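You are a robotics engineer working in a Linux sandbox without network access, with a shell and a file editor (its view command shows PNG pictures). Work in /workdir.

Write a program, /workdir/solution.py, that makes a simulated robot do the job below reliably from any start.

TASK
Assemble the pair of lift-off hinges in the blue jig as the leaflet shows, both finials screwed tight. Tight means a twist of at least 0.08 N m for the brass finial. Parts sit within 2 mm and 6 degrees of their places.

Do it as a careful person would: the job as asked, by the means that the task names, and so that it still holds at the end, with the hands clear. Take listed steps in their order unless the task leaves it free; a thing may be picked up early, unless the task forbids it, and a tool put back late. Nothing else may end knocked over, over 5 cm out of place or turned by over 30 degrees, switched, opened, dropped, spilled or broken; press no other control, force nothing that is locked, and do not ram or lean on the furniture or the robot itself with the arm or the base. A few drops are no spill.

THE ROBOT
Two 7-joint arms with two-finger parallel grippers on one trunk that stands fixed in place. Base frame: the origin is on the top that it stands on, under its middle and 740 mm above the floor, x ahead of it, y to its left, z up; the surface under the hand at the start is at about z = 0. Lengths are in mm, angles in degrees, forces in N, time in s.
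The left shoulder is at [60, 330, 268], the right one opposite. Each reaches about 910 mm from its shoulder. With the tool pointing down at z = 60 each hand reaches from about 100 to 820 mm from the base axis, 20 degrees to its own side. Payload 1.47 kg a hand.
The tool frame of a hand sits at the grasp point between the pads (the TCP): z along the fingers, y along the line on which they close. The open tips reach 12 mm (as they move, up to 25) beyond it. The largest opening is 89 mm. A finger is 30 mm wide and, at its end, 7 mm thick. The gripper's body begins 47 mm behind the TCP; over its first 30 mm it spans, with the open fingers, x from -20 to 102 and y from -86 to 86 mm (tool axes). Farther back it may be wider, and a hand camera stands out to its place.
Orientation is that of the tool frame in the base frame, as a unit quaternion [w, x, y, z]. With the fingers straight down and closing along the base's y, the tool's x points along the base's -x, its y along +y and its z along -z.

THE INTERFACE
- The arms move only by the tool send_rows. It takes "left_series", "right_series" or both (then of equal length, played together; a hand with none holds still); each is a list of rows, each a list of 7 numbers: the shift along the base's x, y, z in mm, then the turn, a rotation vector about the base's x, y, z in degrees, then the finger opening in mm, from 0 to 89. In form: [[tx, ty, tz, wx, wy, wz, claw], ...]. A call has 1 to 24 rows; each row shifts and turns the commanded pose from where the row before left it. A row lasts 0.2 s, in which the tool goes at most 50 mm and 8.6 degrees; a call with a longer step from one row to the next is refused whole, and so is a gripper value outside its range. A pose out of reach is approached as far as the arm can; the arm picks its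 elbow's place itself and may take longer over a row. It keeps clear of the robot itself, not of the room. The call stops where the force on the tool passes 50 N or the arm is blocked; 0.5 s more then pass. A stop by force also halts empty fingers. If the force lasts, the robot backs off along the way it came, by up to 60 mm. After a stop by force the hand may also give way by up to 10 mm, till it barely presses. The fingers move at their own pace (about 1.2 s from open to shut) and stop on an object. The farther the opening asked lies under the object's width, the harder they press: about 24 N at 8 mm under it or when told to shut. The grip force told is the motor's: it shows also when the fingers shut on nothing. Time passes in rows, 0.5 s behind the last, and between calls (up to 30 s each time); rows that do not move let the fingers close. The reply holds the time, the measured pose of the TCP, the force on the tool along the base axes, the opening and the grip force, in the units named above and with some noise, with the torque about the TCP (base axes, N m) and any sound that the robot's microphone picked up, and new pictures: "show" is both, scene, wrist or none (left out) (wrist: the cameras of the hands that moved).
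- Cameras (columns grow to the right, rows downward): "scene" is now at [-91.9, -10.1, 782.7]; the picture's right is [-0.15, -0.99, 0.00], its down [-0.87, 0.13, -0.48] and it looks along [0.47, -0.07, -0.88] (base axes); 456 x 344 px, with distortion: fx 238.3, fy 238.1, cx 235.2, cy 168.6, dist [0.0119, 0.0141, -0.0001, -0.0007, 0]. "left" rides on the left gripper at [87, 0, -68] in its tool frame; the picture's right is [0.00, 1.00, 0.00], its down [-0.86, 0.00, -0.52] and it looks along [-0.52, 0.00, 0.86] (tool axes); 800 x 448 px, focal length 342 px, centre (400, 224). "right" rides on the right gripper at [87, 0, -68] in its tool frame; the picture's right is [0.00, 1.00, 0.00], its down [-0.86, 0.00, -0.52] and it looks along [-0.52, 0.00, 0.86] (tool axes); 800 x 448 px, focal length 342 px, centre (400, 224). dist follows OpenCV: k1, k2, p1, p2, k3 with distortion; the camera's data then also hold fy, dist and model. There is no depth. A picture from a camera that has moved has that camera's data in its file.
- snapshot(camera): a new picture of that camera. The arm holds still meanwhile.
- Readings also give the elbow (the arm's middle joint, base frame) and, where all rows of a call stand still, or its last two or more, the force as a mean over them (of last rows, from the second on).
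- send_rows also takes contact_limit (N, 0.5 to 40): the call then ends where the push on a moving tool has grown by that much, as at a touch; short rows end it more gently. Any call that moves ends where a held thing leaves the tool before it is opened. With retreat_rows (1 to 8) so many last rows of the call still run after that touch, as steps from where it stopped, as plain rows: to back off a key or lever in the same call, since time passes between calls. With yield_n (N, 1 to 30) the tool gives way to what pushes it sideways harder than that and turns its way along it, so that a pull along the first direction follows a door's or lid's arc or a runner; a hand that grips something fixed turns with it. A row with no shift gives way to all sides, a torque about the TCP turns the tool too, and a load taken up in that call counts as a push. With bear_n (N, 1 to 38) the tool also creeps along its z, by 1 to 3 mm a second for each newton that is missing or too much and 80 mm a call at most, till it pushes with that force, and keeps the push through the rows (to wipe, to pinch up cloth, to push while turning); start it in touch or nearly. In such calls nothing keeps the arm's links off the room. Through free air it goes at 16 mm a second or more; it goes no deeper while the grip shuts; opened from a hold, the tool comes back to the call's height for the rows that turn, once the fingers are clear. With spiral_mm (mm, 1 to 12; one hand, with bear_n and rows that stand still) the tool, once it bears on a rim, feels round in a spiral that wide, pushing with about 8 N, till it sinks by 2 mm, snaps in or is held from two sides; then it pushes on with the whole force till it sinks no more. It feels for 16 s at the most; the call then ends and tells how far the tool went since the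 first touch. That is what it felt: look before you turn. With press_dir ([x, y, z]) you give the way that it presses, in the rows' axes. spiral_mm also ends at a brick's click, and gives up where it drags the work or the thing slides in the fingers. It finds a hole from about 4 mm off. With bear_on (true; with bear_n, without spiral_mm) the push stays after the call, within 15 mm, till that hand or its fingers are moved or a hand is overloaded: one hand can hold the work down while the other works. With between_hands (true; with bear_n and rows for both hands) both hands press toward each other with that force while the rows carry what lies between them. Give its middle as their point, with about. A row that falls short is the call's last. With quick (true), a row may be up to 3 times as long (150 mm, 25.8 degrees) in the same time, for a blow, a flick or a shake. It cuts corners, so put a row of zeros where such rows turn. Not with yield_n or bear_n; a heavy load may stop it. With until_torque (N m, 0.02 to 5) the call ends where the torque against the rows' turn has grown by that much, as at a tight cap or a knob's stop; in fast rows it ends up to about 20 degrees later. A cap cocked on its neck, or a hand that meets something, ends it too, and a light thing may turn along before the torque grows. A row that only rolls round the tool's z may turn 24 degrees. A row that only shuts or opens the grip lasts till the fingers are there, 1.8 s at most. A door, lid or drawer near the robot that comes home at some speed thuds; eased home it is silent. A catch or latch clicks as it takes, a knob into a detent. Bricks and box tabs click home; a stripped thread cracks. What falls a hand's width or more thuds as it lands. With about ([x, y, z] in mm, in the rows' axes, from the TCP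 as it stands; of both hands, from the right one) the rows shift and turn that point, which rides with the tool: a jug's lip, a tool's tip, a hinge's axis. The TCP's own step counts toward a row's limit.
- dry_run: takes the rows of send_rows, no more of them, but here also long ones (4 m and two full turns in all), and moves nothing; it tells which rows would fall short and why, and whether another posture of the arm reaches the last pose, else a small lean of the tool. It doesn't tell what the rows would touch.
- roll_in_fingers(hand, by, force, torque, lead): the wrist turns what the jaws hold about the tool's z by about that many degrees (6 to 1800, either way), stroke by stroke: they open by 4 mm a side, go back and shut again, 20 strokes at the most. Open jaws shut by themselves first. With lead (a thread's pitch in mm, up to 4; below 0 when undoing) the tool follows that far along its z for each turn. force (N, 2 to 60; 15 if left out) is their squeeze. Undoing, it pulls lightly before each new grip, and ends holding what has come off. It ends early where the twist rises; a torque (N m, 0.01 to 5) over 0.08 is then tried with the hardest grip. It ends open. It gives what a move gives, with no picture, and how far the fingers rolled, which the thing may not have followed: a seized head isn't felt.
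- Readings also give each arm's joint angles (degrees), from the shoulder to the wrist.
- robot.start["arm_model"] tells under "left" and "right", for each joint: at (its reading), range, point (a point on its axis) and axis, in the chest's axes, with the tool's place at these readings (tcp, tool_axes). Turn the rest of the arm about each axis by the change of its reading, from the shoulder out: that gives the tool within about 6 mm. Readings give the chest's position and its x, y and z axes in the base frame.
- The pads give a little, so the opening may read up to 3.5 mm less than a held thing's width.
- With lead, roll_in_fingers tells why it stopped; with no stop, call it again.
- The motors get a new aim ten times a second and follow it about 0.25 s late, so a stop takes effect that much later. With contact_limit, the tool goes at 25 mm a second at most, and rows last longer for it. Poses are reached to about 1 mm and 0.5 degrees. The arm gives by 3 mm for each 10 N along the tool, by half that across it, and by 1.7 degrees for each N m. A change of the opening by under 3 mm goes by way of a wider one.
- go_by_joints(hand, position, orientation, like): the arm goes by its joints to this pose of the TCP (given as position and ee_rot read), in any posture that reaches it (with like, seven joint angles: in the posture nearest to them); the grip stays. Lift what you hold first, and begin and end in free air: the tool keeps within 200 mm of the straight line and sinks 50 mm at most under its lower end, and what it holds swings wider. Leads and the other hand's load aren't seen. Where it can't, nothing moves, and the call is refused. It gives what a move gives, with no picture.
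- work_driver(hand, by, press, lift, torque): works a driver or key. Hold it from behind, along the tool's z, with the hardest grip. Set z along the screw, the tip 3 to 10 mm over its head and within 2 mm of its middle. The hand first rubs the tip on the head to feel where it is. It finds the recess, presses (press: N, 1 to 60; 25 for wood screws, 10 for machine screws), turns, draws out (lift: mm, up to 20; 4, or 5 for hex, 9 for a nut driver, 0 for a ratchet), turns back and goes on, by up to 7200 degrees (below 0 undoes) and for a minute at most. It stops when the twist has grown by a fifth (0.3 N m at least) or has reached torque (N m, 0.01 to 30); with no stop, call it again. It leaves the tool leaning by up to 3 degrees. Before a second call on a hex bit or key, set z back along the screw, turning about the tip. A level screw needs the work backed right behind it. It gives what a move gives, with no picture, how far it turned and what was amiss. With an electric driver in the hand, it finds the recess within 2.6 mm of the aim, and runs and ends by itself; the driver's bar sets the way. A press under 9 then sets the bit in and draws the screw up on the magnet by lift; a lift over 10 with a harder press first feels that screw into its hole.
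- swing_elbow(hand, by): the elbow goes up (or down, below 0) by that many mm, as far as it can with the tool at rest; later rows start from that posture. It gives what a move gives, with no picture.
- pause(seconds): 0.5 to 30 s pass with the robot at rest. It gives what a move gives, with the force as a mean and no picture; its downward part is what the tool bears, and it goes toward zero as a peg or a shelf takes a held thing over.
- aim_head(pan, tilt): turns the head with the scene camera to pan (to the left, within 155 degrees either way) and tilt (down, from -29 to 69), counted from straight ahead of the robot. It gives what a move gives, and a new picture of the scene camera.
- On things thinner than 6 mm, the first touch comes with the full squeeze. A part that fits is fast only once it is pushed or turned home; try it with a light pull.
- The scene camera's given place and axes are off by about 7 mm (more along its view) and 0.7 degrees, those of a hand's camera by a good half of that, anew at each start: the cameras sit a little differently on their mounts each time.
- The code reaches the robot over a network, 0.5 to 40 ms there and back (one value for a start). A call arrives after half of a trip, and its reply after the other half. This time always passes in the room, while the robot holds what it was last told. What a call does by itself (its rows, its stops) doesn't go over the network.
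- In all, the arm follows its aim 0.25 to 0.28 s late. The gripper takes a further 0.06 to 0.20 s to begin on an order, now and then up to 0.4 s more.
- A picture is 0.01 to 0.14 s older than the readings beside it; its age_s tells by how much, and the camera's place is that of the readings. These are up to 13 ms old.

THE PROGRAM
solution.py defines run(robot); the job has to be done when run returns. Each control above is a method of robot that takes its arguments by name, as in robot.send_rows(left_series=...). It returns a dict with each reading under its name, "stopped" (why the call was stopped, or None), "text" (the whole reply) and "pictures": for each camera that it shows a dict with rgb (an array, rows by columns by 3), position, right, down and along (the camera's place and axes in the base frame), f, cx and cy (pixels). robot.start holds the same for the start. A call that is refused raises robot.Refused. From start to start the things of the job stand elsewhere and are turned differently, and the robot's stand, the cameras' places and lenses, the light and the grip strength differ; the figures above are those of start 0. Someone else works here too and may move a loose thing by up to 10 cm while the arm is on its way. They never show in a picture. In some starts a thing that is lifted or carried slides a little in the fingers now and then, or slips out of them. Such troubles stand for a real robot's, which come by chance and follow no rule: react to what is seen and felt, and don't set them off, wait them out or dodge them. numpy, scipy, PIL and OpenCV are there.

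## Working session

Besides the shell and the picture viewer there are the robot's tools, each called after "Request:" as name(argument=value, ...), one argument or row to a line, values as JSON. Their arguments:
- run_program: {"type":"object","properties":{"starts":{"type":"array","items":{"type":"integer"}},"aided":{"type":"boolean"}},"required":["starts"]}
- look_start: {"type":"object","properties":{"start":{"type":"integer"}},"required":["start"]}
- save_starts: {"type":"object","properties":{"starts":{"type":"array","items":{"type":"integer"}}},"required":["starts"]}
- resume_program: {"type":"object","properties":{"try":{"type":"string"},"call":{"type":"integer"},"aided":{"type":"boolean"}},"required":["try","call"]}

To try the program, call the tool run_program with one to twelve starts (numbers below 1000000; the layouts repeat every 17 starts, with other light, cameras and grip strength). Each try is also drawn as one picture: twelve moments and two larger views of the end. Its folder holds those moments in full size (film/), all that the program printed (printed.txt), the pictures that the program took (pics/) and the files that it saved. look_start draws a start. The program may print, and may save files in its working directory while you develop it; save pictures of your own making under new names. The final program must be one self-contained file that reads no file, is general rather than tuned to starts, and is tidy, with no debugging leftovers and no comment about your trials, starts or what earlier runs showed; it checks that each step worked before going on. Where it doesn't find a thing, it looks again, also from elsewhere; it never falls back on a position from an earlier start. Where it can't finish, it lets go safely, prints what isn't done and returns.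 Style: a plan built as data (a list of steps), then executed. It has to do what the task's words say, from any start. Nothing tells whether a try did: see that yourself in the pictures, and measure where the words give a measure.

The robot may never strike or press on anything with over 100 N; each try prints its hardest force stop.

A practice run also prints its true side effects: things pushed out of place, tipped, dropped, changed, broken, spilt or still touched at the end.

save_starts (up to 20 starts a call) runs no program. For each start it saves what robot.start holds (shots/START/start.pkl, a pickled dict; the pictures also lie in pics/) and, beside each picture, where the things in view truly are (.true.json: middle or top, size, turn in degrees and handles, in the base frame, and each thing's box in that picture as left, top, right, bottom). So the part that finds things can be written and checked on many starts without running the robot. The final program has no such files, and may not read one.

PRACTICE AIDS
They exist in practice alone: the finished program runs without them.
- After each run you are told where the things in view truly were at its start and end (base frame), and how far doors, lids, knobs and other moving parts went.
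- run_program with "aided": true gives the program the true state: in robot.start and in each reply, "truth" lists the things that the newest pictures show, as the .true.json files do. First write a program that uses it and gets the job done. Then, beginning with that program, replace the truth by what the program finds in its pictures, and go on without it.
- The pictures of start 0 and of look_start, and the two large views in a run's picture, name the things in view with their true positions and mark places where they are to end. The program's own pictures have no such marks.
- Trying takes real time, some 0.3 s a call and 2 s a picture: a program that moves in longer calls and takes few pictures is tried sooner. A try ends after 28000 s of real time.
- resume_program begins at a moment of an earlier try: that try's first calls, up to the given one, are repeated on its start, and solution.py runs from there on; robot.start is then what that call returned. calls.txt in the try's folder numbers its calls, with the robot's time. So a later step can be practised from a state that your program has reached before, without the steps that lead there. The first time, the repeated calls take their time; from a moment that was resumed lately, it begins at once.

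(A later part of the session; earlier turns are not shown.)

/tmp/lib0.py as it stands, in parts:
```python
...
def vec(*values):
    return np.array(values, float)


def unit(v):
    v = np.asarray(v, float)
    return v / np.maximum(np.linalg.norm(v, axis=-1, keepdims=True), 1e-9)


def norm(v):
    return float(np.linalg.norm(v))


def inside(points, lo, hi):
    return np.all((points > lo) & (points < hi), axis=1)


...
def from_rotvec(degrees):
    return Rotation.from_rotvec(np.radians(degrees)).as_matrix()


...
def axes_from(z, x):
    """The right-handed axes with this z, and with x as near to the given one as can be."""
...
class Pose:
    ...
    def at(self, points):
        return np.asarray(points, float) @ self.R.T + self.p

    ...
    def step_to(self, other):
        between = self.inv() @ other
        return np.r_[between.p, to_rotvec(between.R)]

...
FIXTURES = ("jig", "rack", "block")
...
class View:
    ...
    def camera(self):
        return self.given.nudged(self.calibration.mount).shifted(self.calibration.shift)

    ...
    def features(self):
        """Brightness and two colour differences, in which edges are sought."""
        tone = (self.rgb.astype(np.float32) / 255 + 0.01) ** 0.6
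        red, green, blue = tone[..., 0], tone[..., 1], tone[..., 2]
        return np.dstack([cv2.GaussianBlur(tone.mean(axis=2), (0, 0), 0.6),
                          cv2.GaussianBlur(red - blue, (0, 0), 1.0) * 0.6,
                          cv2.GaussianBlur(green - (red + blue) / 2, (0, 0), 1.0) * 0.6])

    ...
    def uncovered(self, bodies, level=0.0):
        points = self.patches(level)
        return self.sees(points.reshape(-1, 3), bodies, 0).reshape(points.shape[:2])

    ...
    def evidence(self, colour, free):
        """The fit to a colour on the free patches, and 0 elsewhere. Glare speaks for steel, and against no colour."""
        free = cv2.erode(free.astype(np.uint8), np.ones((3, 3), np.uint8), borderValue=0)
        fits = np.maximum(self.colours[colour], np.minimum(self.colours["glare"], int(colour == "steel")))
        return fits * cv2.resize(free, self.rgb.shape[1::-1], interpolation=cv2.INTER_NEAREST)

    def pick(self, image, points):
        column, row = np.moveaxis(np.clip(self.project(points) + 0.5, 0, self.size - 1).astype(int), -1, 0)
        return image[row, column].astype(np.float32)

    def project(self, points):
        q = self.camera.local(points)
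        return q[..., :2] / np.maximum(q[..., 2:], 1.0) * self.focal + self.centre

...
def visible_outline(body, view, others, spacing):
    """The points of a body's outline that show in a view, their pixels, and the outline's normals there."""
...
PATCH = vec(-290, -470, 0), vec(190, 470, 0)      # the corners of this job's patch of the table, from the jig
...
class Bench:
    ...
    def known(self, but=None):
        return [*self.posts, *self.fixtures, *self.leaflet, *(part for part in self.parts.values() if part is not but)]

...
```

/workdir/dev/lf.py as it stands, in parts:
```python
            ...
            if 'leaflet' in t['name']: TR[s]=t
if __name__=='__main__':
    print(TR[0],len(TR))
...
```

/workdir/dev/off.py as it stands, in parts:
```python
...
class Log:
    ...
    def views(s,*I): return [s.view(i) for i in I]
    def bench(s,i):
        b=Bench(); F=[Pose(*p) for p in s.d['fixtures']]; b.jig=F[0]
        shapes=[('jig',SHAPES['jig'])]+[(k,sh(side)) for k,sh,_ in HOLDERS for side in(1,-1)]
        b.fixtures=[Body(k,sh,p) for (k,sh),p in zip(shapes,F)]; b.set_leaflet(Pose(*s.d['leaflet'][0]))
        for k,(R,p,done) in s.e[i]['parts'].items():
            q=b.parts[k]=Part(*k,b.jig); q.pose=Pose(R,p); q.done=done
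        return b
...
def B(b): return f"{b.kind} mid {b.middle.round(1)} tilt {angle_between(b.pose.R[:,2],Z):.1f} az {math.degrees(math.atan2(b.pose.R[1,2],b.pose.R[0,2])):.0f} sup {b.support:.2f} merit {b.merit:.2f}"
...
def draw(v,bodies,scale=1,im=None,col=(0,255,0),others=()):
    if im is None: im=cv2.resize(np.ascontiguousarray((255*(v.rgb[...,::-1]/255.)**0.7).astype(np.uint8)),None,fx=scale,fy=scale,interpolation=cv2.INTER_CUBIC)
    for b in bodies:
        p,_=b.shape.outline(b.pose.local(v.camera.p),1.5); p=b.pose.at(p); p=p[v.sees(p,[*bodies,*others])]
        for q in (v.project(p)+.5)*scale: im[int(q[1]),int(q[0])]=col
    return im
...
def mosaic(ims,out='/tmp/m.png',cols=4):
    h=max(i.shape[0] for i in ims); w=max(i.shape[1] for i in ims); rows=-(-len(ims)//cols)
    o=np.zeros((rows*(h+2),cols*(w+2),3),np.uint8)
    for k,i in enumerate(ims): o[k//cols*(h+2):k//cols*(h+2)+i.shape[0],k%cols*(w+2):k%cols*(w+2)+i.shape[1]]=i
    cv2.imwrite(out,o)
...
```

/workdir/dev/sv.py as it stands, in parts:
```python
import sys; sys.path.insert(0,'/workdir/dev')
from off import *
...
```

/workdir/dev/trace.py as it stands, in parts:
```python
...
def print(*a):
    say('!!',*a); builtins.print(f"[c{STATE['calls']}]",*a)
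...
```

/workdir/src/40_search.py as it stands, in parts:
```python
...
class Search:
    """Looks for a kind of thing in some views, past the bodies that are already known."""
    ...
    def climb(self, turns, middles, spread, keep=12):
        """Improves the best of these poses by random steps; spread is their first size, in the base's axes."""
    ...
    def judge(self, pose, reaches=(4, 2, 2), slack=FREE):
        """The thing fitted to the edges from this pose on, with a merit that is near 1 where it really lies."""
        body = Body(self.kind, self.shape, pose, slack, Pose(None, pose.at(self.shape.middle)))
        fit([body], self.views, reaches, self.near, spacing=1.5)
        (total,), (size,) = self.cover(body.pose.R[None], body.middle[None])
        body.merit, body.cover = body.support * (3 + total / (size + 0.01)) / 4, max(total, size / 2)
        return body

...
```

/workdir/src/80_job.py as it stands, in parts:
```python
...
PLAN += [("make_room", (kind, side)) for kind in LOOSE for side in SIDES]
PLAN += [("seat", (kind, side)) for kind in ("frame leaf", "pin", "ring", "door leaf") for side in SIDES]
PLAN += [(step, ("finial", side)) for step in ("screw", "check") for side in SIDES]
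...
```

View /tmp/m.png

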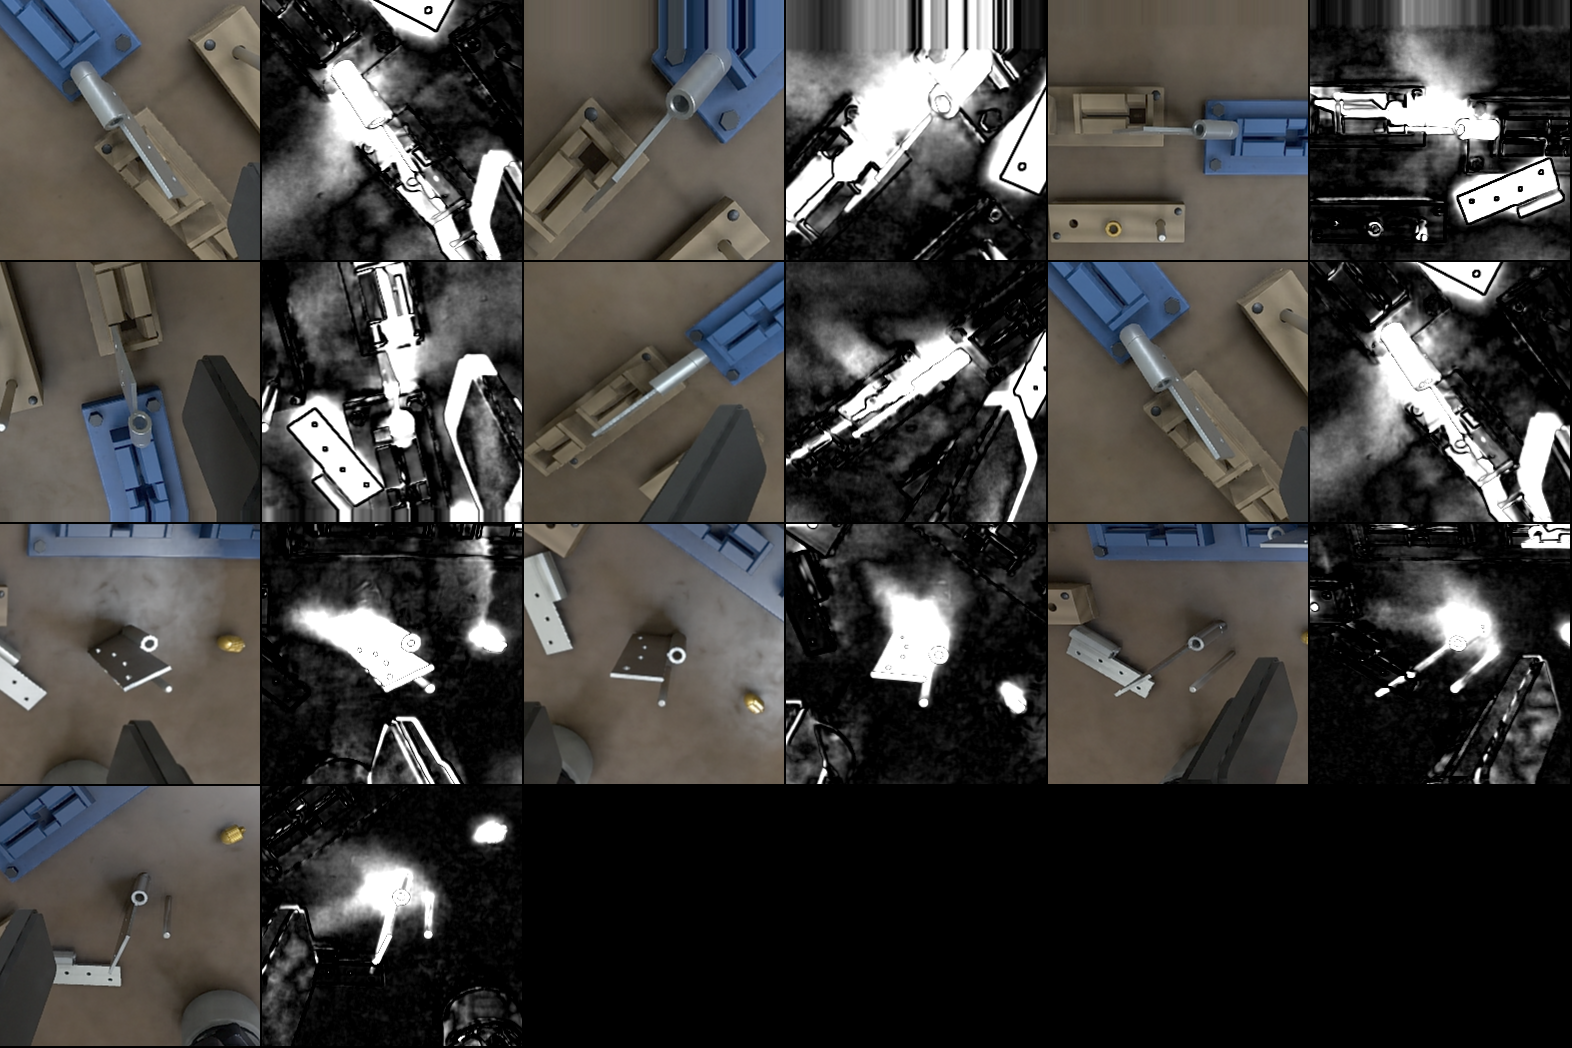

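```bash
cd /workdir; cat >> src/40_search.py <<'E'


class EdgeSearch(Search):
    """Looks for a steel part, which may mirror what is round it, by straight edges that nothing known accounts for."""

    def __init__(self, kind, views, known):
        super().__init__(kind, [], known)
        self.views, self.segments = views, []
        for view in views:
            free = view.evidence("glare", view.uncovered([body for body in known if body.kind not in FIXTURES])) != 0
            drawn = np.zeros(free.shape, np.uint8)
            for body in known:
                column, row = np.round(visible_outline(body, view, [], 1.0)[1]).astype(int).T
                drawn[row, column] = body.kind in FIXTURES
            free &= cv2.dilate(drawn, np.ones((3, 3), np.uint8)) == 0
            detector = cv2.createLineSegmentDetector(quant=1.0)
            ends = detector.detect(np.uint8(np.clip(255 * view.features[..., 0], 0, 255)))[0].reshape(-1, 2, 2)
            column, row = np.clip(np.linspace(ends[:, 0], ends[:, 1], 10), 0, view.size - 1).astype(int).T
            ends = ends[(free[row, column].mean(axis=1) > 0.5) & (np.linalg.norm(ends[:, 1] - ends[:, 0], axis=1) > 12)]
            lines = cv2.polylines(np.ones(free.shape, np.uint8), np.round(ends).astype(np.int32), False, 0)
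            self.maps.append(np.maximum(1 - cv2.distanceTransform(lines, cv2.DIST_L2, 3) / 4, -0.5) * free)
            self.segments.append(ends)

    def edges(self, lo, hi):
        """The ends of the straight edges between two corners that the views agree on best."""
        found = [np.zeros((0, 2, 3))]
        for (a, in_a), (b, in_b) in itertools.permutations(zip(self.views, self.segments), 2):
            rays, planes = a.rays(in_a), np.cross(*b.rays(in_b).transpose(1, 0, 2))
            depths = planes @ (b.camera.p - a.camera.p) / (rays @ planes.T + 1e-12)
            ends = a.camera.p + depths.transpose(0, 2, 1)[..., None] * rays[:, None]
            apart = np.linalg.norm(b.project(ends.mean(axis=2)) - in_b.mean(axis=1), axis=-1)
            found.append(ends[apart < np.linalg.norm(in_b[:, 1] - in_b[:, 0], axis=1) / 2])
        ends = np.vstack(found)
        lengths = np.linalg.norm(ends[:, 1] - ends[:, 0], axis=1)
        ends = ends[inside(ends[:, 0], lo, hi) & inside(ends[:, 1], lo, hi) & (lengths > 20) & (lengths < 105)]
        points = np.linspace(ends[:, 0], ends[:, 1], 12)
        scores = sum(view.pick(image, points).sum(axis=0) for view, image in zip(self.views, self.maps))
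        return ends[np.argsort(-scores)[:60]]

    @functools.cached_property
    def wires(self):
        """The ends of a plate's four edges, or of a pin's axis."""
        for (x0, _, z0), (x1, _, z1) in self.shape.boxes:
            corners = np.array([(x0, 0, z0), (x1, 0, z0), (x1, 0, z1), (x0, 0, z1)])
            return list(zip(corners, np.roll(corners, 1, axis=0)))
        return [(0 * Z, self.shape.length * Z)]

    def cover(self, turns, middles):
        """For many poses at once: how near their long edges and the sides of their round part come to such edges."""
        (z0, z1, radius), = self.shape.rods
        wires = [*self.wires * len(self.shape.boxes), (z0 * Z, z1 * Z)]
        points = np.vstack([np.linspace(a, b, int(norm(b - a) / 9), False) for a, b in wires]) - self.shape.middle
        plate, axis = np.split(points @ turns.transpose(0, 2, 1) + middles[:, None], [-int((z1 - z0) / 9)], axis=1)
        total = 0
        for view, image in zip(self.views, self.maps):
            aside = radius * unit(np.cross(turns[:, :, 2], view.camera.p - axis[:, 0]))[:, None]
            total = total + view.pick(image, np.hstack([plate, axis + aside, axis - aside])).sum(axis=1)
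        return total, None

    def poses(self, lo, hi):
        """Likely poses of the part, each with one of its own edges on an edge that is seen."""
        spins = from_rotvec(np.outer(range(0, 360, 15 if self.shape.boxes else 360), Z))
        found = []
        for ends in self.edges(lo, hi):
            turns, middles = [], []
            for (a, b), wire in itertools.product((ends, ends[::-1]), self.wires):
                for c, d in (wire, wire[::-1]):
                    R = axes_from(b - a, Z) @ spins @ axes_from(d - c, Y).T
                    for slide in np.arange(0, norm(d - c) - norm(b - a) + 5, 8) / 2:
                        turns.append(R)
                        middles.append(a - slide * unit(b - a) + R @ (self.shape.middle - c))
            if turns:
                turns, middles = np.vstack(turns), np.vstack(middles)
                scores = self.cover(turns, middles)[0]
                found += [(turns[i], middles[i]) for i in np.argsort(-scores)[:3]]
        return self.climb(*map(np.array, zip(*found)), vec(2, 2, 2, 5, 5, 5), 30) if found else []
E
cat > dev/es.py <<'E'
import sys; sys.path.insert(0,'/workdir/dev')
from off import *
CASES=[('035_start77',('frame leaf',1),(335,160,55),[(23,26),(27,39)]),
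 ('033_start76',('frame leaf',1),(204,-19,50),[(39,42),(42,54)]),
 ('032_start73',('pin',1),(241,124,46),[(27,30)]),
 ('035_start72',('frame leaf',1),(420,116,5),[(19,22),(23,35)]),
 ('035_start78',('pin',1),(163.7,12.3,38),[(57,60),(60,72)]),
 ('035_start78',('pin',1),(216,96,5),[(47,50)]),
 ('032_start69',('pin',1),(280,-4,48),[(30,33),(33,45)])]
if __name__=='__main__':
  for run,key,mid,sets in CASES[int(sys.argv[1]):int(sys.argv[2])]:
    L=Log(run)
    for i,j in sets:
        V=L.views(*range(i,j)); b=L.bench(j-1); p=b.parts[key]; K=b.known(p); t=time.time()
        S=EdgeSearch(p.kind,V,K); t1=time.time()-t; lo,hi=b.jig.p+PATCH; lo[2],hi[2]=-4,135
        E=S.edges(lo,hi); near=[k for k,e in enumerate(E) if norm(e.mean(0)-mid)<60]
        Ps=S.poses(lo,hi); print(run,key,mid,(i,j),'segs',[len(s) for s in S.segments],'near',near[:6],f'{t1:.1f} {time.time()-t:.1f}s')
        seen=[]
        for k,pose in enumerate(Ps):
            m=pose.at(p.shape.middle)
            if len(seen)<4 and all(norm(m-q.at(p.shape.middle))>6 or norm(q.step_to(pose)[3:])>20 and 'leaf' in p.kind for q in seen):
                seen.append(pose); body=Search(p.kind,V,K,m).judge(pose,(7,4,2,2)); print('    ',k,B(body)[:-11],'score',S.cover(pose.R[None],m[None])[0].round())
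E
export OMP_NUM_THREADS=1 OPENBLAS_NUM_THREADS=1; time (python3 dev/es.py 0 3 > /tmp/o0 2>&1 & sleep 2; python3 dev/es.py 3 9 > /tmp/o1 2>&1; wait); cat /tmp/o0 /tmp/o1
```

```text
035_start77 ('frame leaf', 1) (335, 160, 55) (23, 26) segs [98, 176, 142] near [9, 17, 22, 31, 39, 40] 0.6 2.2s
     0 frame leaf mid [342.5  54.3  -1.8] tilt 89.3 az 90 sup 0.35 score [54.]
     4 frame leaf mid [345.8  56.8  -4.5] tilt 90.2 az -90 sup 0.34 score [51.]
     5 frame leaf mid [345.9  62.4  -4.5] tilt 89.4 az 90 sup 0.33 score [50.]
     6 frame leaf mid [361.8 -17.4  32.1] tilt 92.2 az 90 sup 0.36 score [48.]
035_start77 ('frame leaf', 1) (335, 160, 55) (27, 39) segs [53, 55, 84, 111, 75, 43, 29, 39, 59, 75, 66, 49] near [] 2.6 6.9s
     0 frame leaf mid [ 266.2 -257.2  -28.3] tilt 89.7 az 90 sup 0.51 score [141.]
     2 frame leaf mid [ 263.  -262.9  -30.5] tilt 87.4 az 89 sup 0.58 score [130.]
     3 frame leaf mid [267.3 218.7 -26.9] tilt 87.2 az -89 sup 0.44 score [127.]
     5 frame leaf mid [372.1 -37.7 -17.5] tilt 90.9 az 90 sup 0.51 score [127.]
033_start76 ('frame leaf', 1) (204, -19, 50) (39, 42) segs [113, 147, 62] near [9, 12, 14, 16, 22, 23] 0.6 2.3s
     0 frame leaf mid [357.6 226.2 101.8] tilt 70.6 az -97 sup 0.29 score [43.]
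     1 frame leaf mid [365.1  22.5 -21.6] tilt 89.7 az 90 sup 0.59 score [41.]
     2 frame leaf mid [365.1  28.7 -21.5] tilt 90.4 az -90 sup 0.67 score [40.]
     3 frame leaf mid [362.7 224.4  84.6] tilt 128.5 az 79 sup 0.33 score [39.]
033_start76 ('frame leaf', 1) (204, -19, 50) (42, 54) segs [55, 100, 119, 94, 55, 69, 79, 87, 111, 92, 72, 82] near [59] 2.6 6.5s
     0 frame leaf mid [203.9 -19.1  49.9] tilt 0.3 az 99 sup 0.73 score [131.]
     3 frame leaf mid [ 265.8 -314.1  -20.8] tilt 89.5 az 89 sup 0.57 score [124.]
     4 frame leaf mid [ 265.7 -304.5  -21.3] tilt 91.4 az 90 sup 0.56 score [124.]
     5 frame leaf mid [ 265.7 -321.8  -19.1] tilt 98.1 az 90 sup 0.54 score [124.]
032_start73 ('pin', 1) (241, 124, 46) (27, 30) segs [98, 89, 159] near [0, 1, 2, 4, 5, 6] 0.7 0.9s
     0 pin mid [265.  160.1   2.6] tilt 36.5 az 78 sup 0.43 score [24.]
     1 pin mid [263.5 168.2  -4.6] tilt 133.7 az -98 sup 0.34 score [18.]
     2 pin mid [264.9 180.7   3.3] tilt 41.7 az 79 sup 0.30 score [16.]
     3 pin mid [166.1 -43.7  10.8] tilt 115.2 az -116 sup 0.07 score [16.]
035_start72 ('frame leaf', 1) (420, 116, 5) (19, 22) segs [87, 152, 86] near [1, 2, 4, 5, 6, 7] 0.7 2.2s
     0 frame leaf mid [419.9 116.4   5.4] tilt 90.3 az 114 sup 0.64 score [59.]
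     10 frame leaf mid [405.1 109.9   3.2] tilt 89.5 az -66 sup 0.56 score [56.]
     18 frame leaf mid [367.1 119.2  -6.6] tilt 8.1 az -53 sup 0.51 score [54.]
     20 frame leaf mid [405.2 109.6   3.2] tilt 89.6 az 114 sup 0.42 score [53.]
035_start72 ('frame leaf', 1) (420, 116, 5) (23, 35) segs [42, 68, 74, 110, 95, 41, 40, 67, 68, 88, 86, 50] near [45, 46, 47, 48, 49, 50] 2.6 6.4s
     0 frame leaf mid [420.1 116.6   5.9] tilt 90.0 az 114 sup 0.75 score [178.]
     9 frame leaf mid [405.3 110.1   3.6] tilt 90.0 az -66 sup 0.65 score [171.]
035_start78 ('pin', 1) (163.7, 12.3, 38) (57, 60) segs [69, 82, 94] near [0, 1, 2, 3, 4, 12] 0.7 0.8s
     0 pin mid [ 280.1 -218.4    5.5] tilt 89.8 az -90 sup 0.60 score [23.]
     1 pin mid [ 266.9 -195.8   27.1] tilt 92.5 az -87 sup 0.49 score [23.]
     3 pin mid [ 285.5 -200.7   11.3] tilt 119.0 az -72 sup 0.22 score [22.]
     4 pin mid [ 283.5 -196.7   14.2] tilt 59.7 az 138 sup 0.19 score [22.]
035_start78 ('pin', 1) (163.7, 12.3, 38) (60, 72) segs [56, 56, 70, 115, 77, 48, 45, 48, 72, 76, 80, 46] near [] 2.7 3.3s
     0 pin mid [ 216.3 -179.     2.6] tilt 82.3 az 89 sup 0.49 score [58.]
     1 pin mid [ 215.5 -192.8   -5.7] tilt 89.1 az 90 sup 0.42 score [54.]
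     4 pin mid [ 217.5 -223.8   -4.2] tilt 82.2 az 86 sup 0.40 score [49.]
     5 pin mid [213.6 302.5  -9.1] tilt 102.0 az 96 sup 0.25 score [40.]
035_start78 ('pin', 1) (216, 96, 5) (47, 50) segs [161, 73, 92] near [0, 1, 2, 3, 4, 5] 0.7 0.9s
     0 pin mid [289.  298.    1.8] tilt 88.9 az 89 sup 0.00 score [29.]
     1 pin mid [251.7 457.2  71.6] tilt 100.1 az 69 sup 0.56 score [25.]
     3 pin mid [289.5 286.7  13.6] tilt 92.8 az 78 sup 0.27 score [21.]
     5 pin mid [251.1 455.9  66.7] tilt 104.3 az 87 sup 0.46 score [21.]
032_start69 ('pin', 1) (280, -4, 48) (30, 33) segs [54, 65, 54] near [] 0.6 0.8s
     0 pin mid [ 324.6 -304.6   25.8] tilt 142.4 az -76 sup 0.20 score [28.]
     1 pin mid [ 324. -310.   22.] tilt 133.6 az -80 sup 0.38 score [28.]
     4 pin mid [ 285.9 -218.2   32.9] tilt 17.3 az 73 sup 0.34 score [24.]
     5 pin mid [ 285.8 -220.1   16.9] tilt 18.1 az 62 sup 0.29 score [23.]
032_start69 ('pin', 1) (280, -4, 48) (33, 45) segs [55, 46, 56, 49, 35, 108, 117, 42, 34, 45, 49, 158] near [24, 26, 28, 31, 32, 43] 2.7 3.3s
     0 pin mid [185.1 161.1  -0.4] tilt 38.0 az -55 sup 0.23 score [58.]
     2 pin mid [190.7 154.7   7. ] tilt 139.9 az 120 sup 0.15 score [57.]
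     8 pin mid [197.5 150.3  14.2] tilt 47.3 az -40 sup 0.26 score [47.]
     15 pin mid [193.1 149.6  17.2] tilt 32.3 az -94 sup 0.27 score [36.]
real	0m37.515s
user	1m5.197s
sys	0m1.382s
```

```bash
cd /workdir; cat > /tmp/t8.py <<'E'
import sys; sys.path.insert(0,'/workdir/dev')
from es import *
ims=[]
for run,key,I in (('035_start77',('frame leaf',1),(24,28)),('035_start78',('pin',1),(57,63))):
    L=Log(run); b=L.bench(I[-1]); p=b.parts[key]; V=L.views(*I); S=EdgeSearch(p.kind,V,b.known(p))
    for v,s in zip(V,S.segments):
        im=draw(v,[],1); cv2.polylines(im,np.round(s).astype(np.int32),False,(0,0,255)); ims.append(im)
mosaic(ims,cols=2)
E
python3 /tmp/t8.py
```

```text
(no output)
```

View /tmp/m.png

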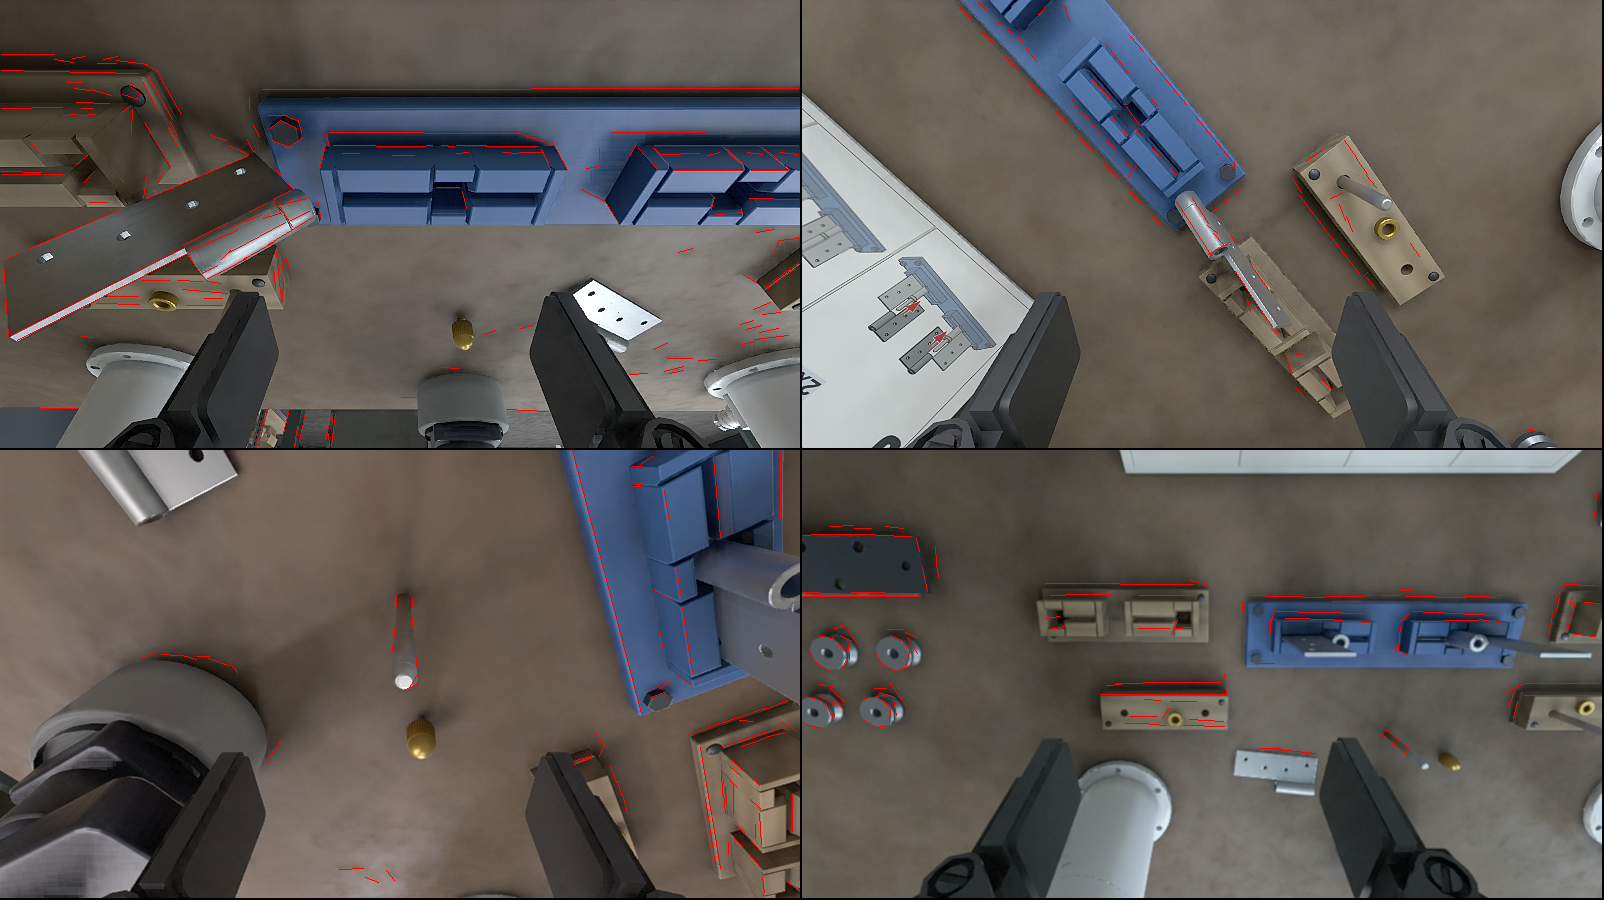

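```bash
cd /workdir; wc -l src/*.py; ls dev; ls runs | tail -20; cat dev/mk.sh
```

```text
   252 src/10_geometry.py
   108 src/20_shapes.py
   257 src/30_vision.py
   196 src/40_search.py
   168 src/50_arm.py
   243 src/55_grasps.py
   204 src/60_bench.py
   194 src/70_crew.py
   493 src/80_job.py
  2115 total
arm0.py
base.py
cal1.py
common.py
crop.py
d1.py
d2.py
dims.py
e1.py
e10.py
e11.py
e12.py
e13.py
e2.py
e3.py
e4.py
e5.py
e6.py
e7.py
e8.py
e9.py
ed.py
es.py
ev.sh
f1.py
f2.py
f3.py
f4.py
f5.py
fake.py
g1.py
g2.py
g3.py
g4.py
g5.py
g6.py
g6.sh
g7.py
g8.py
h1.py
h2.py
h3.py
h4.py
h5.py
h6.py
lf.py
lint.py
mk.sh
off.py
p1.py
p2.py
rect.py
s1.py
sfm.py
st1.py
st2.py
st3.py
st4.py
sv.py
tc.sh
tr.sh
trace.py
w1.py
w2.py
w3.py
w4.py
w5.py
x1.py
x2.py
x3.py
x4.py
zoom.py
031_start70
031_start71
031_start72
031_start73
031_start74
031_start75
031_start76
031_start77
031_start78
031_start79
032_start69
032_start73
033_start73
033_start76
034_start73
034_start76
035_start72
035_start77
035_start78
035_start79
cd /workdir; cat src/[1-9]*.py dev/trace.py ${1:+dev/$1.py} > solution.py; python3 -m py_compile solution.py && rm -rf __pycache__
```

```bash
cd /workdir; cat src/40_search.py
```

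```text
# ---------------------------------------------------------------- finding things by colour and outline

class Search:
    """Looks for a kind of thing in some views, past the bodies that are already known."""

    def __init__(self, kind, views, known, spot=None):
        self.kind, self.shape = kind, SHAPES[kind]
        self.near = [] if spot is None else [body for body in known if body.gap(spot) < 90]
        if spot is not None:
            views = [view for view in views if view.sees(spot[None])[0]]
            views = sorted(views, key=lambda view: norm(view.camera.p - spot))[:5]
        self.views, self.maps = views, []
        for view in views:
            free = view.uncovered([body for body in known if body.kind not in FIXTURES])
            if self.near:
                free &= view.uncovered([body for body in self.near if body.kind in FIXTURES], spot[2] + 4)
            self.maps.append(view.evidence(COLOURS[kind], free))

    def spots(self, lo, hi, cell=3.0):
        """The middles of the patches between two corners on whose colour the views agree, largest first."""
        grid = np.stack(np.meshgrid(*(np.arange(a, b + 1, step) for a, b, step in zip(lo, hi, (cell, cell, 2 * cell))),
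                                    indexing="ij"), -1)
        votes = [view.pick(image, grid) for view, image in zip(self.views, self.maps)]
        agreed = np.sum(votes, axis=0) / (np.count_nonzero(votes, axis=0) + 0.7 * (len(votes) > 1) + 1e-3)
        plan = (agreed.max(axis=2) > 0.45).astype(np.uint8)
        plan = cv2.morphologyEx(plan, cv2.MORPH_CLOSE, np.ones((3, 3), np.uint8))
        _, labels, stats, _ = cv2.connectedComponentsWithStats(plan)
        least = 0.2 * np.prod(np.sort(np.diff(self.shape.bounds, axis=0)[0])[1:]) / cell ** 2
        weight = np.maximum(agreed - 0.3, 0) ** 2
        return [np.average(grid[labels == i].reshape(-1, 3), axis=0, weights=weight[labels == i].ravel())
                for i in 1 + np.argsort(-stats[1:, cv2.CC_STAT_AREA]) if stats[i, cv2.CC_STAT_AREA] >= least]

    def cover(self, turns, middles):
        """For many poses at once: the colour evidence inside the silhouettes, and their size."""
        points, areas = self.shape.skin
        points = (points - self.shape.middle) @ turns.transpose(0, 2, 1) + middles[:, None]
        areas = areas @ turns.transpose(0, 2, 1)
        total, size = np.zeros((2, len(turns)))
        for view, image in zip(self.views, self.maps):
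            values, sight = view.pick(image, points), (view.camera.p - middles) / 250
            seen = np.maximum(areas @ (sight / (sight ** 2).sum(axis=1, keepdims=True) ** 1.5)[:, :, None], 0)[..., 0]
            total, size = total + (values * seen).sum(axis=1), size + (np.abs(values) * seen).sum(axis=1)
        return total - size * 0.03 * np.maximum(-points[..., 2].min(axis=1), 0), size

    def climb(self, turns, middles, spread, keep=12):
        """Improves the best of these poses by random steps; spread is their first size, in the base's axes."""
        best = np.argsort(-self.cover(turns, middles)[0])[:keep]
        turns, middles = turns[best], middles[best]
        for scale in np.geomspace(1, 0.15, 16):
            steps = RANDOM.normal(size=(len(turns), 24, 6)) * spread * scale
            steps *= RANDOM.random(steps.shape) < 0.45
            steps[:, 0] = 0
            turns = from_rotvec(steps[..., 3:].reshape(-1, 3)) @ np.repeat(turns, 24, axis=0)
            middles = (middles[:, None] + steps[..., :3]).reshape(-1, 3)
            scores = self.cover(turns, middles)[0].reshape(-1, 24)
            best = (scores.argmax(axis=1) + 24 * np.arange(len(scores)))[np.argsort(-scores.max(axis=1))]
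            turns, middles = turns[best], middles[best]
        return [Pose(R, middle - R @ self.shape.middle) for R, middle in zip(turns, middles)]

    def standing(self, middle, reach, yaws, axes):
        """Likely poses of a big thing that stands on the table within reach of middle, turned by up to yaws."""
        offsets = RANDOM.uniform(-1, 1, (1500, 3)) * (*reach, 0)
        turns = from_rotvec(np.outer(RANDOM.uniform(-yaws, yaws, 1500), Z)) @ axes
        return self.climb(turns, middle + offsets, vec(*np.multiply(reach, 0.15), 0, 0, 0, 0.2 * yaws), 5)

    def judge(self, pose, reaches=(4, 2, 2), slack=FREE):
        """The thing fitted to the edges from this pose on, with a merit that is near 1 where it really lies."""
        body = Body(self.kind, self.shape, pose, slack, Pose(None, pose.at(self.shape.middle)))
        fit([body], self.views, reaches, self.near, spacing=1.5)
        (total,), (size,) = self.cover(body.pose.R[None], body.middle[None])
        body.merit, body.cover = body.support * (3 + total / (size + 0.01)) / 4, max(total, size / 2)
        return body

    def confirm(self, pose, slack):
        """The same for a pose that is expected. Upright steel mirrors what is round it, so its edges alone count."""
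        body = self.judge(pose, (7, 4, 2, 2), slack)
        if COLOURS[self.kind] == "steel" and pose.R[2, 2] ** 2 > 0.5:
            body.merit = 0.85 * body.support
        body.merit *= has_its_colour(body, self.views, self.near)
        return body

    def level_under(self, points):
        """The height of the table, or of the highest top of a fixture, that is under one of the points."""
        tops = [round(hi[2] + 0.3) for body in self.near if body.kind in FIXTURES for lo, hi in body.shape.boxes
                if inside(body.pose.local(points), (*lo[:2], hi[2] - 4), (*hi[:2], math.inf)).any()]
        return max(tops, default=0)

    def at_rest(self, body):
        """A round part fitted anew as standing, and as lying, squarely on what is under it."""
        for axis in (Z, body.pose.R[:, 2] * (1, 1, 0) + 0.01 * X, -Z)[:2 + (self.kind == "finial")]:
            R = axes_from(axis, X)
            pose = Pose(R, body.middle - R @ self.shape.middle)
            points = pose.at(self.shape.probes)
            foot = points[points[:, 2] < points[:, 2].min() + 0.5]
            drop = foot[:, 2].min() - self.level_under((foot + foot.mean(axis=0)) / 2)
            if abs(drop) < 8:
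                yield self.judge(pose.shifted(-drop * Z), slack=RESTING)

    def part_at(self, spot):
        """The likeliest way in which a part lies at this spot."""
        span, middle = self.shape.length, self.shape.middle
        turns = Rotation.random(1500, RANDOM).as_matrix()
        middles = spot + RANDOM.normal(size=(1500, 3)) * (1 + span / 40)
        poses = self.climb(turns, middles, vec(*[2 + span / 20] * 3, 18, 18, 18))
        flips = [turn(axis, 180) for axis in {"ring": (), "pin": (), "finial": (X,)}.get(self.kind, (X, Y, Z))]
        poses[1:1] = [poses[0] @ Pose(flip, middle - flip @ middle) for flip in flips]
        axes, distinct = [0, 2] if "leaf" in self.kind else [2], []
        for pose in poses:
            if all(max(angle_between(pose.R[:, i], other.R[:, i]) for i in axes) > 25 for other in distinct):
                distinct.append(pose)
        bodies = [self.judge(pose, (3 + span // 12, 3 + span // 30, 3, 2, 2)) for pose in distinct[:6]]
        if self.kind == "finial":
            bodies = [body for body in bodies if body.pose.R[2, 2] > -0.5] or bodies
        resting = [] if "leaf" in self.kind else [rest for body in bodies for rest in self.at_rest(body)]
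        for body in bodies + resting:
            gap = min(body.room(self.near, 12), body.heights.min())     # a part neither sinks in nor floats
            body.merit *= np.interp(gap, (-5, -1.5, 4, 12), (0.3, 1, 1, 0.3))
        return max(bodies + resting, key=lambda body: body.merit * body.cover * (1.15 if body in resting else 1))


class EdgeSearch(Search):
    """Looks for a steel part, which may mirror what is round it, by straight edges that nothing known accounts for."""

    def __init__(self, kind, views, known):
        super().__init__(kind, [], known)
        self.views, self.segments = views, []
        for view in views:
            free = view.evidence("glare", view.uncovered([body for body in known if body.kind not in FIXTURES])) != 0
            drawn = np.zeros(free.shape, np.uint8)
            for body in known:
                column, row = np.round(visible_outline(body, view, [], 1.0)[1]).astype(int).T
                drawn[row, column] = body.kind in FIXTURES
            free &= cv2.dilate(drawn, np.ones((3, 3), np.uint8)) == 0
            detector = cv2.createLineSegmentDetector(quant=1.0)
            ends = detector.detect(np.uint8(np.clip(255 * view.features[..., 0], 0, 255)))[0].reshape(-1, 2, 2)
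            column, row = np.clip(np.linspace(ends[:, 0], ends[:, 1], 10), 0, view.size - 1).astype(int).T
            ends = ends[(free[row, column].mean(axis=1) > 0.5) & (np.linalg.norm(ends[:, 1] - ends[:, 0], axis=1) > 12)]
            lines = cv2.polylines(np.ones(free.shape, np.uint8), np.round(ends).astype(np.int32), False, 0)
            self.maps.append(np.maximum(1 - cv2.distanceTransform(lines, cv2.DIST_L2, 3) / 4, -0.5) * free)
            self.segments.append(ends)

    def edges(self, lo, hi):
        """The ends of the straight edges between two corners that the views agree on best."""
        found = [np.zeros((0, 2, 3))]
        for (a, in_a), (b, in_b) in itertools.permutations(zip(self.views, self.segments), 2):
            rays, planes = a.rays(in_a), np.cross(*b.rays(in_b).transpose(1, 0, 2))
            depths = planes @ (b.camera.p - a.camera.p) / (rays @ planes.T + 1e-12)
            ends = a.camera.p + depths.transpose(0, 2, 1)[..., None] * rays[:, None]
            apart = np.linalg.norm(b.project(ends.mean(axis=2)) - in_b.mean(axis=1), axis=-1)
            found.append(ends[apart < np.linalg.norm(in_b[:, 1] - in_b[:, 0], axis=1) / 2])
        ends = np.vstack(found)
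        lengths = np.linalg.norm(ends[:, 1] - ends[:, 0], axis=1)
        ends = ends[inside(ends[:, 0], lo, hi) & inside(ends[:, 1], lo, hi) & (lengths > 20) & (lengths < 105)]
        points = np.linspace(ends[:, 0], ends[:, 1], 12)
        scores = sum(view.pick(image, points).sum(axis=0) for view, image in zip(self.views, self.maps))
        return ends[np.argsort(-scores)[:60]]

    def wires(self):
        """The ends of a plate's four edges, or of a pin's axis."""
        for (x0, _, z0), (x1, _, z1) in self.shape.boxes:
            corners = np.array([(x0, 0, z0), (x1, 0, z0), (x1, 0, z1), (x0, 0, z1)])
            return list(zip(corners, np.roll(corners, 1, axis=0)))
        return [(0 * Z, self.shape.length * Z)]

    def cover(self, turns, middles):
        """For many poses at once: how near their long edges and the sides of their round part come to such edges."""
        (z0, z1, radius), = self.shape.rods
        wires = [*self.wires * len(self.shape.boxes), (z0 * Z, z1 * Z)]
        points = np.vstack([np.linspace(a, b, int(norm(b - a) / 9), False) for a, b in wires]) - self.shape.middle
        plate, axis = np.split(points @ turns.transpose(0, 2, 1) + middles[:, None], [-int((z1 - z0) / 9)], axis=1)
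        total = 0
        for view, image in zip(self.views, self.maps):
            aside = radius * unit(np.cross(turns[:, :, 2], view.camera.p - axis[:, 0]))[:, None]
            total = total + view.pick(image, np.hstack([plate, axis + aside, axis - aside])).sum(axis=1)
        return total, None

    def poses(self, lo, hi):
        """Likely poses of the part, each with one of its own edges on an edge that is seen."""
        spins = from_rotvec(np.outer(range(0, 360, 15 if self.shape.boxes else 360), Z))
        found = []
        for ends in self.edges(lo, hi):
            turns, middles = [], []
            for (a, b), wire in itertools.product((ends, ends[::-1]), self.wires):
                for c, d in (wire, wire[::-1]):
                    R = axes_from(b - a, Z) @ spins @ axes_from(d - c, Y).T
                    for slide in np.arange(0, norm(d - c) - norm(b - a) + 5, 8) / 2:
                        turns.append(R)
                        middles.append(a - slide * unit(b - a) + R @ (self.shape.middle - c))
            if turns:
                turns, middles = np.vstack(turns), np.vstack(middles)
                scores = self.cover(turns, middles)[0]
                found += [(turns[i], middles[i]) for i in np.argsort(-scores)[:3]]
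        return self.climb(*map(np.array, zip(*found)), vec(2, 2, 2, 5, 5, 5), 30) if found else []
```

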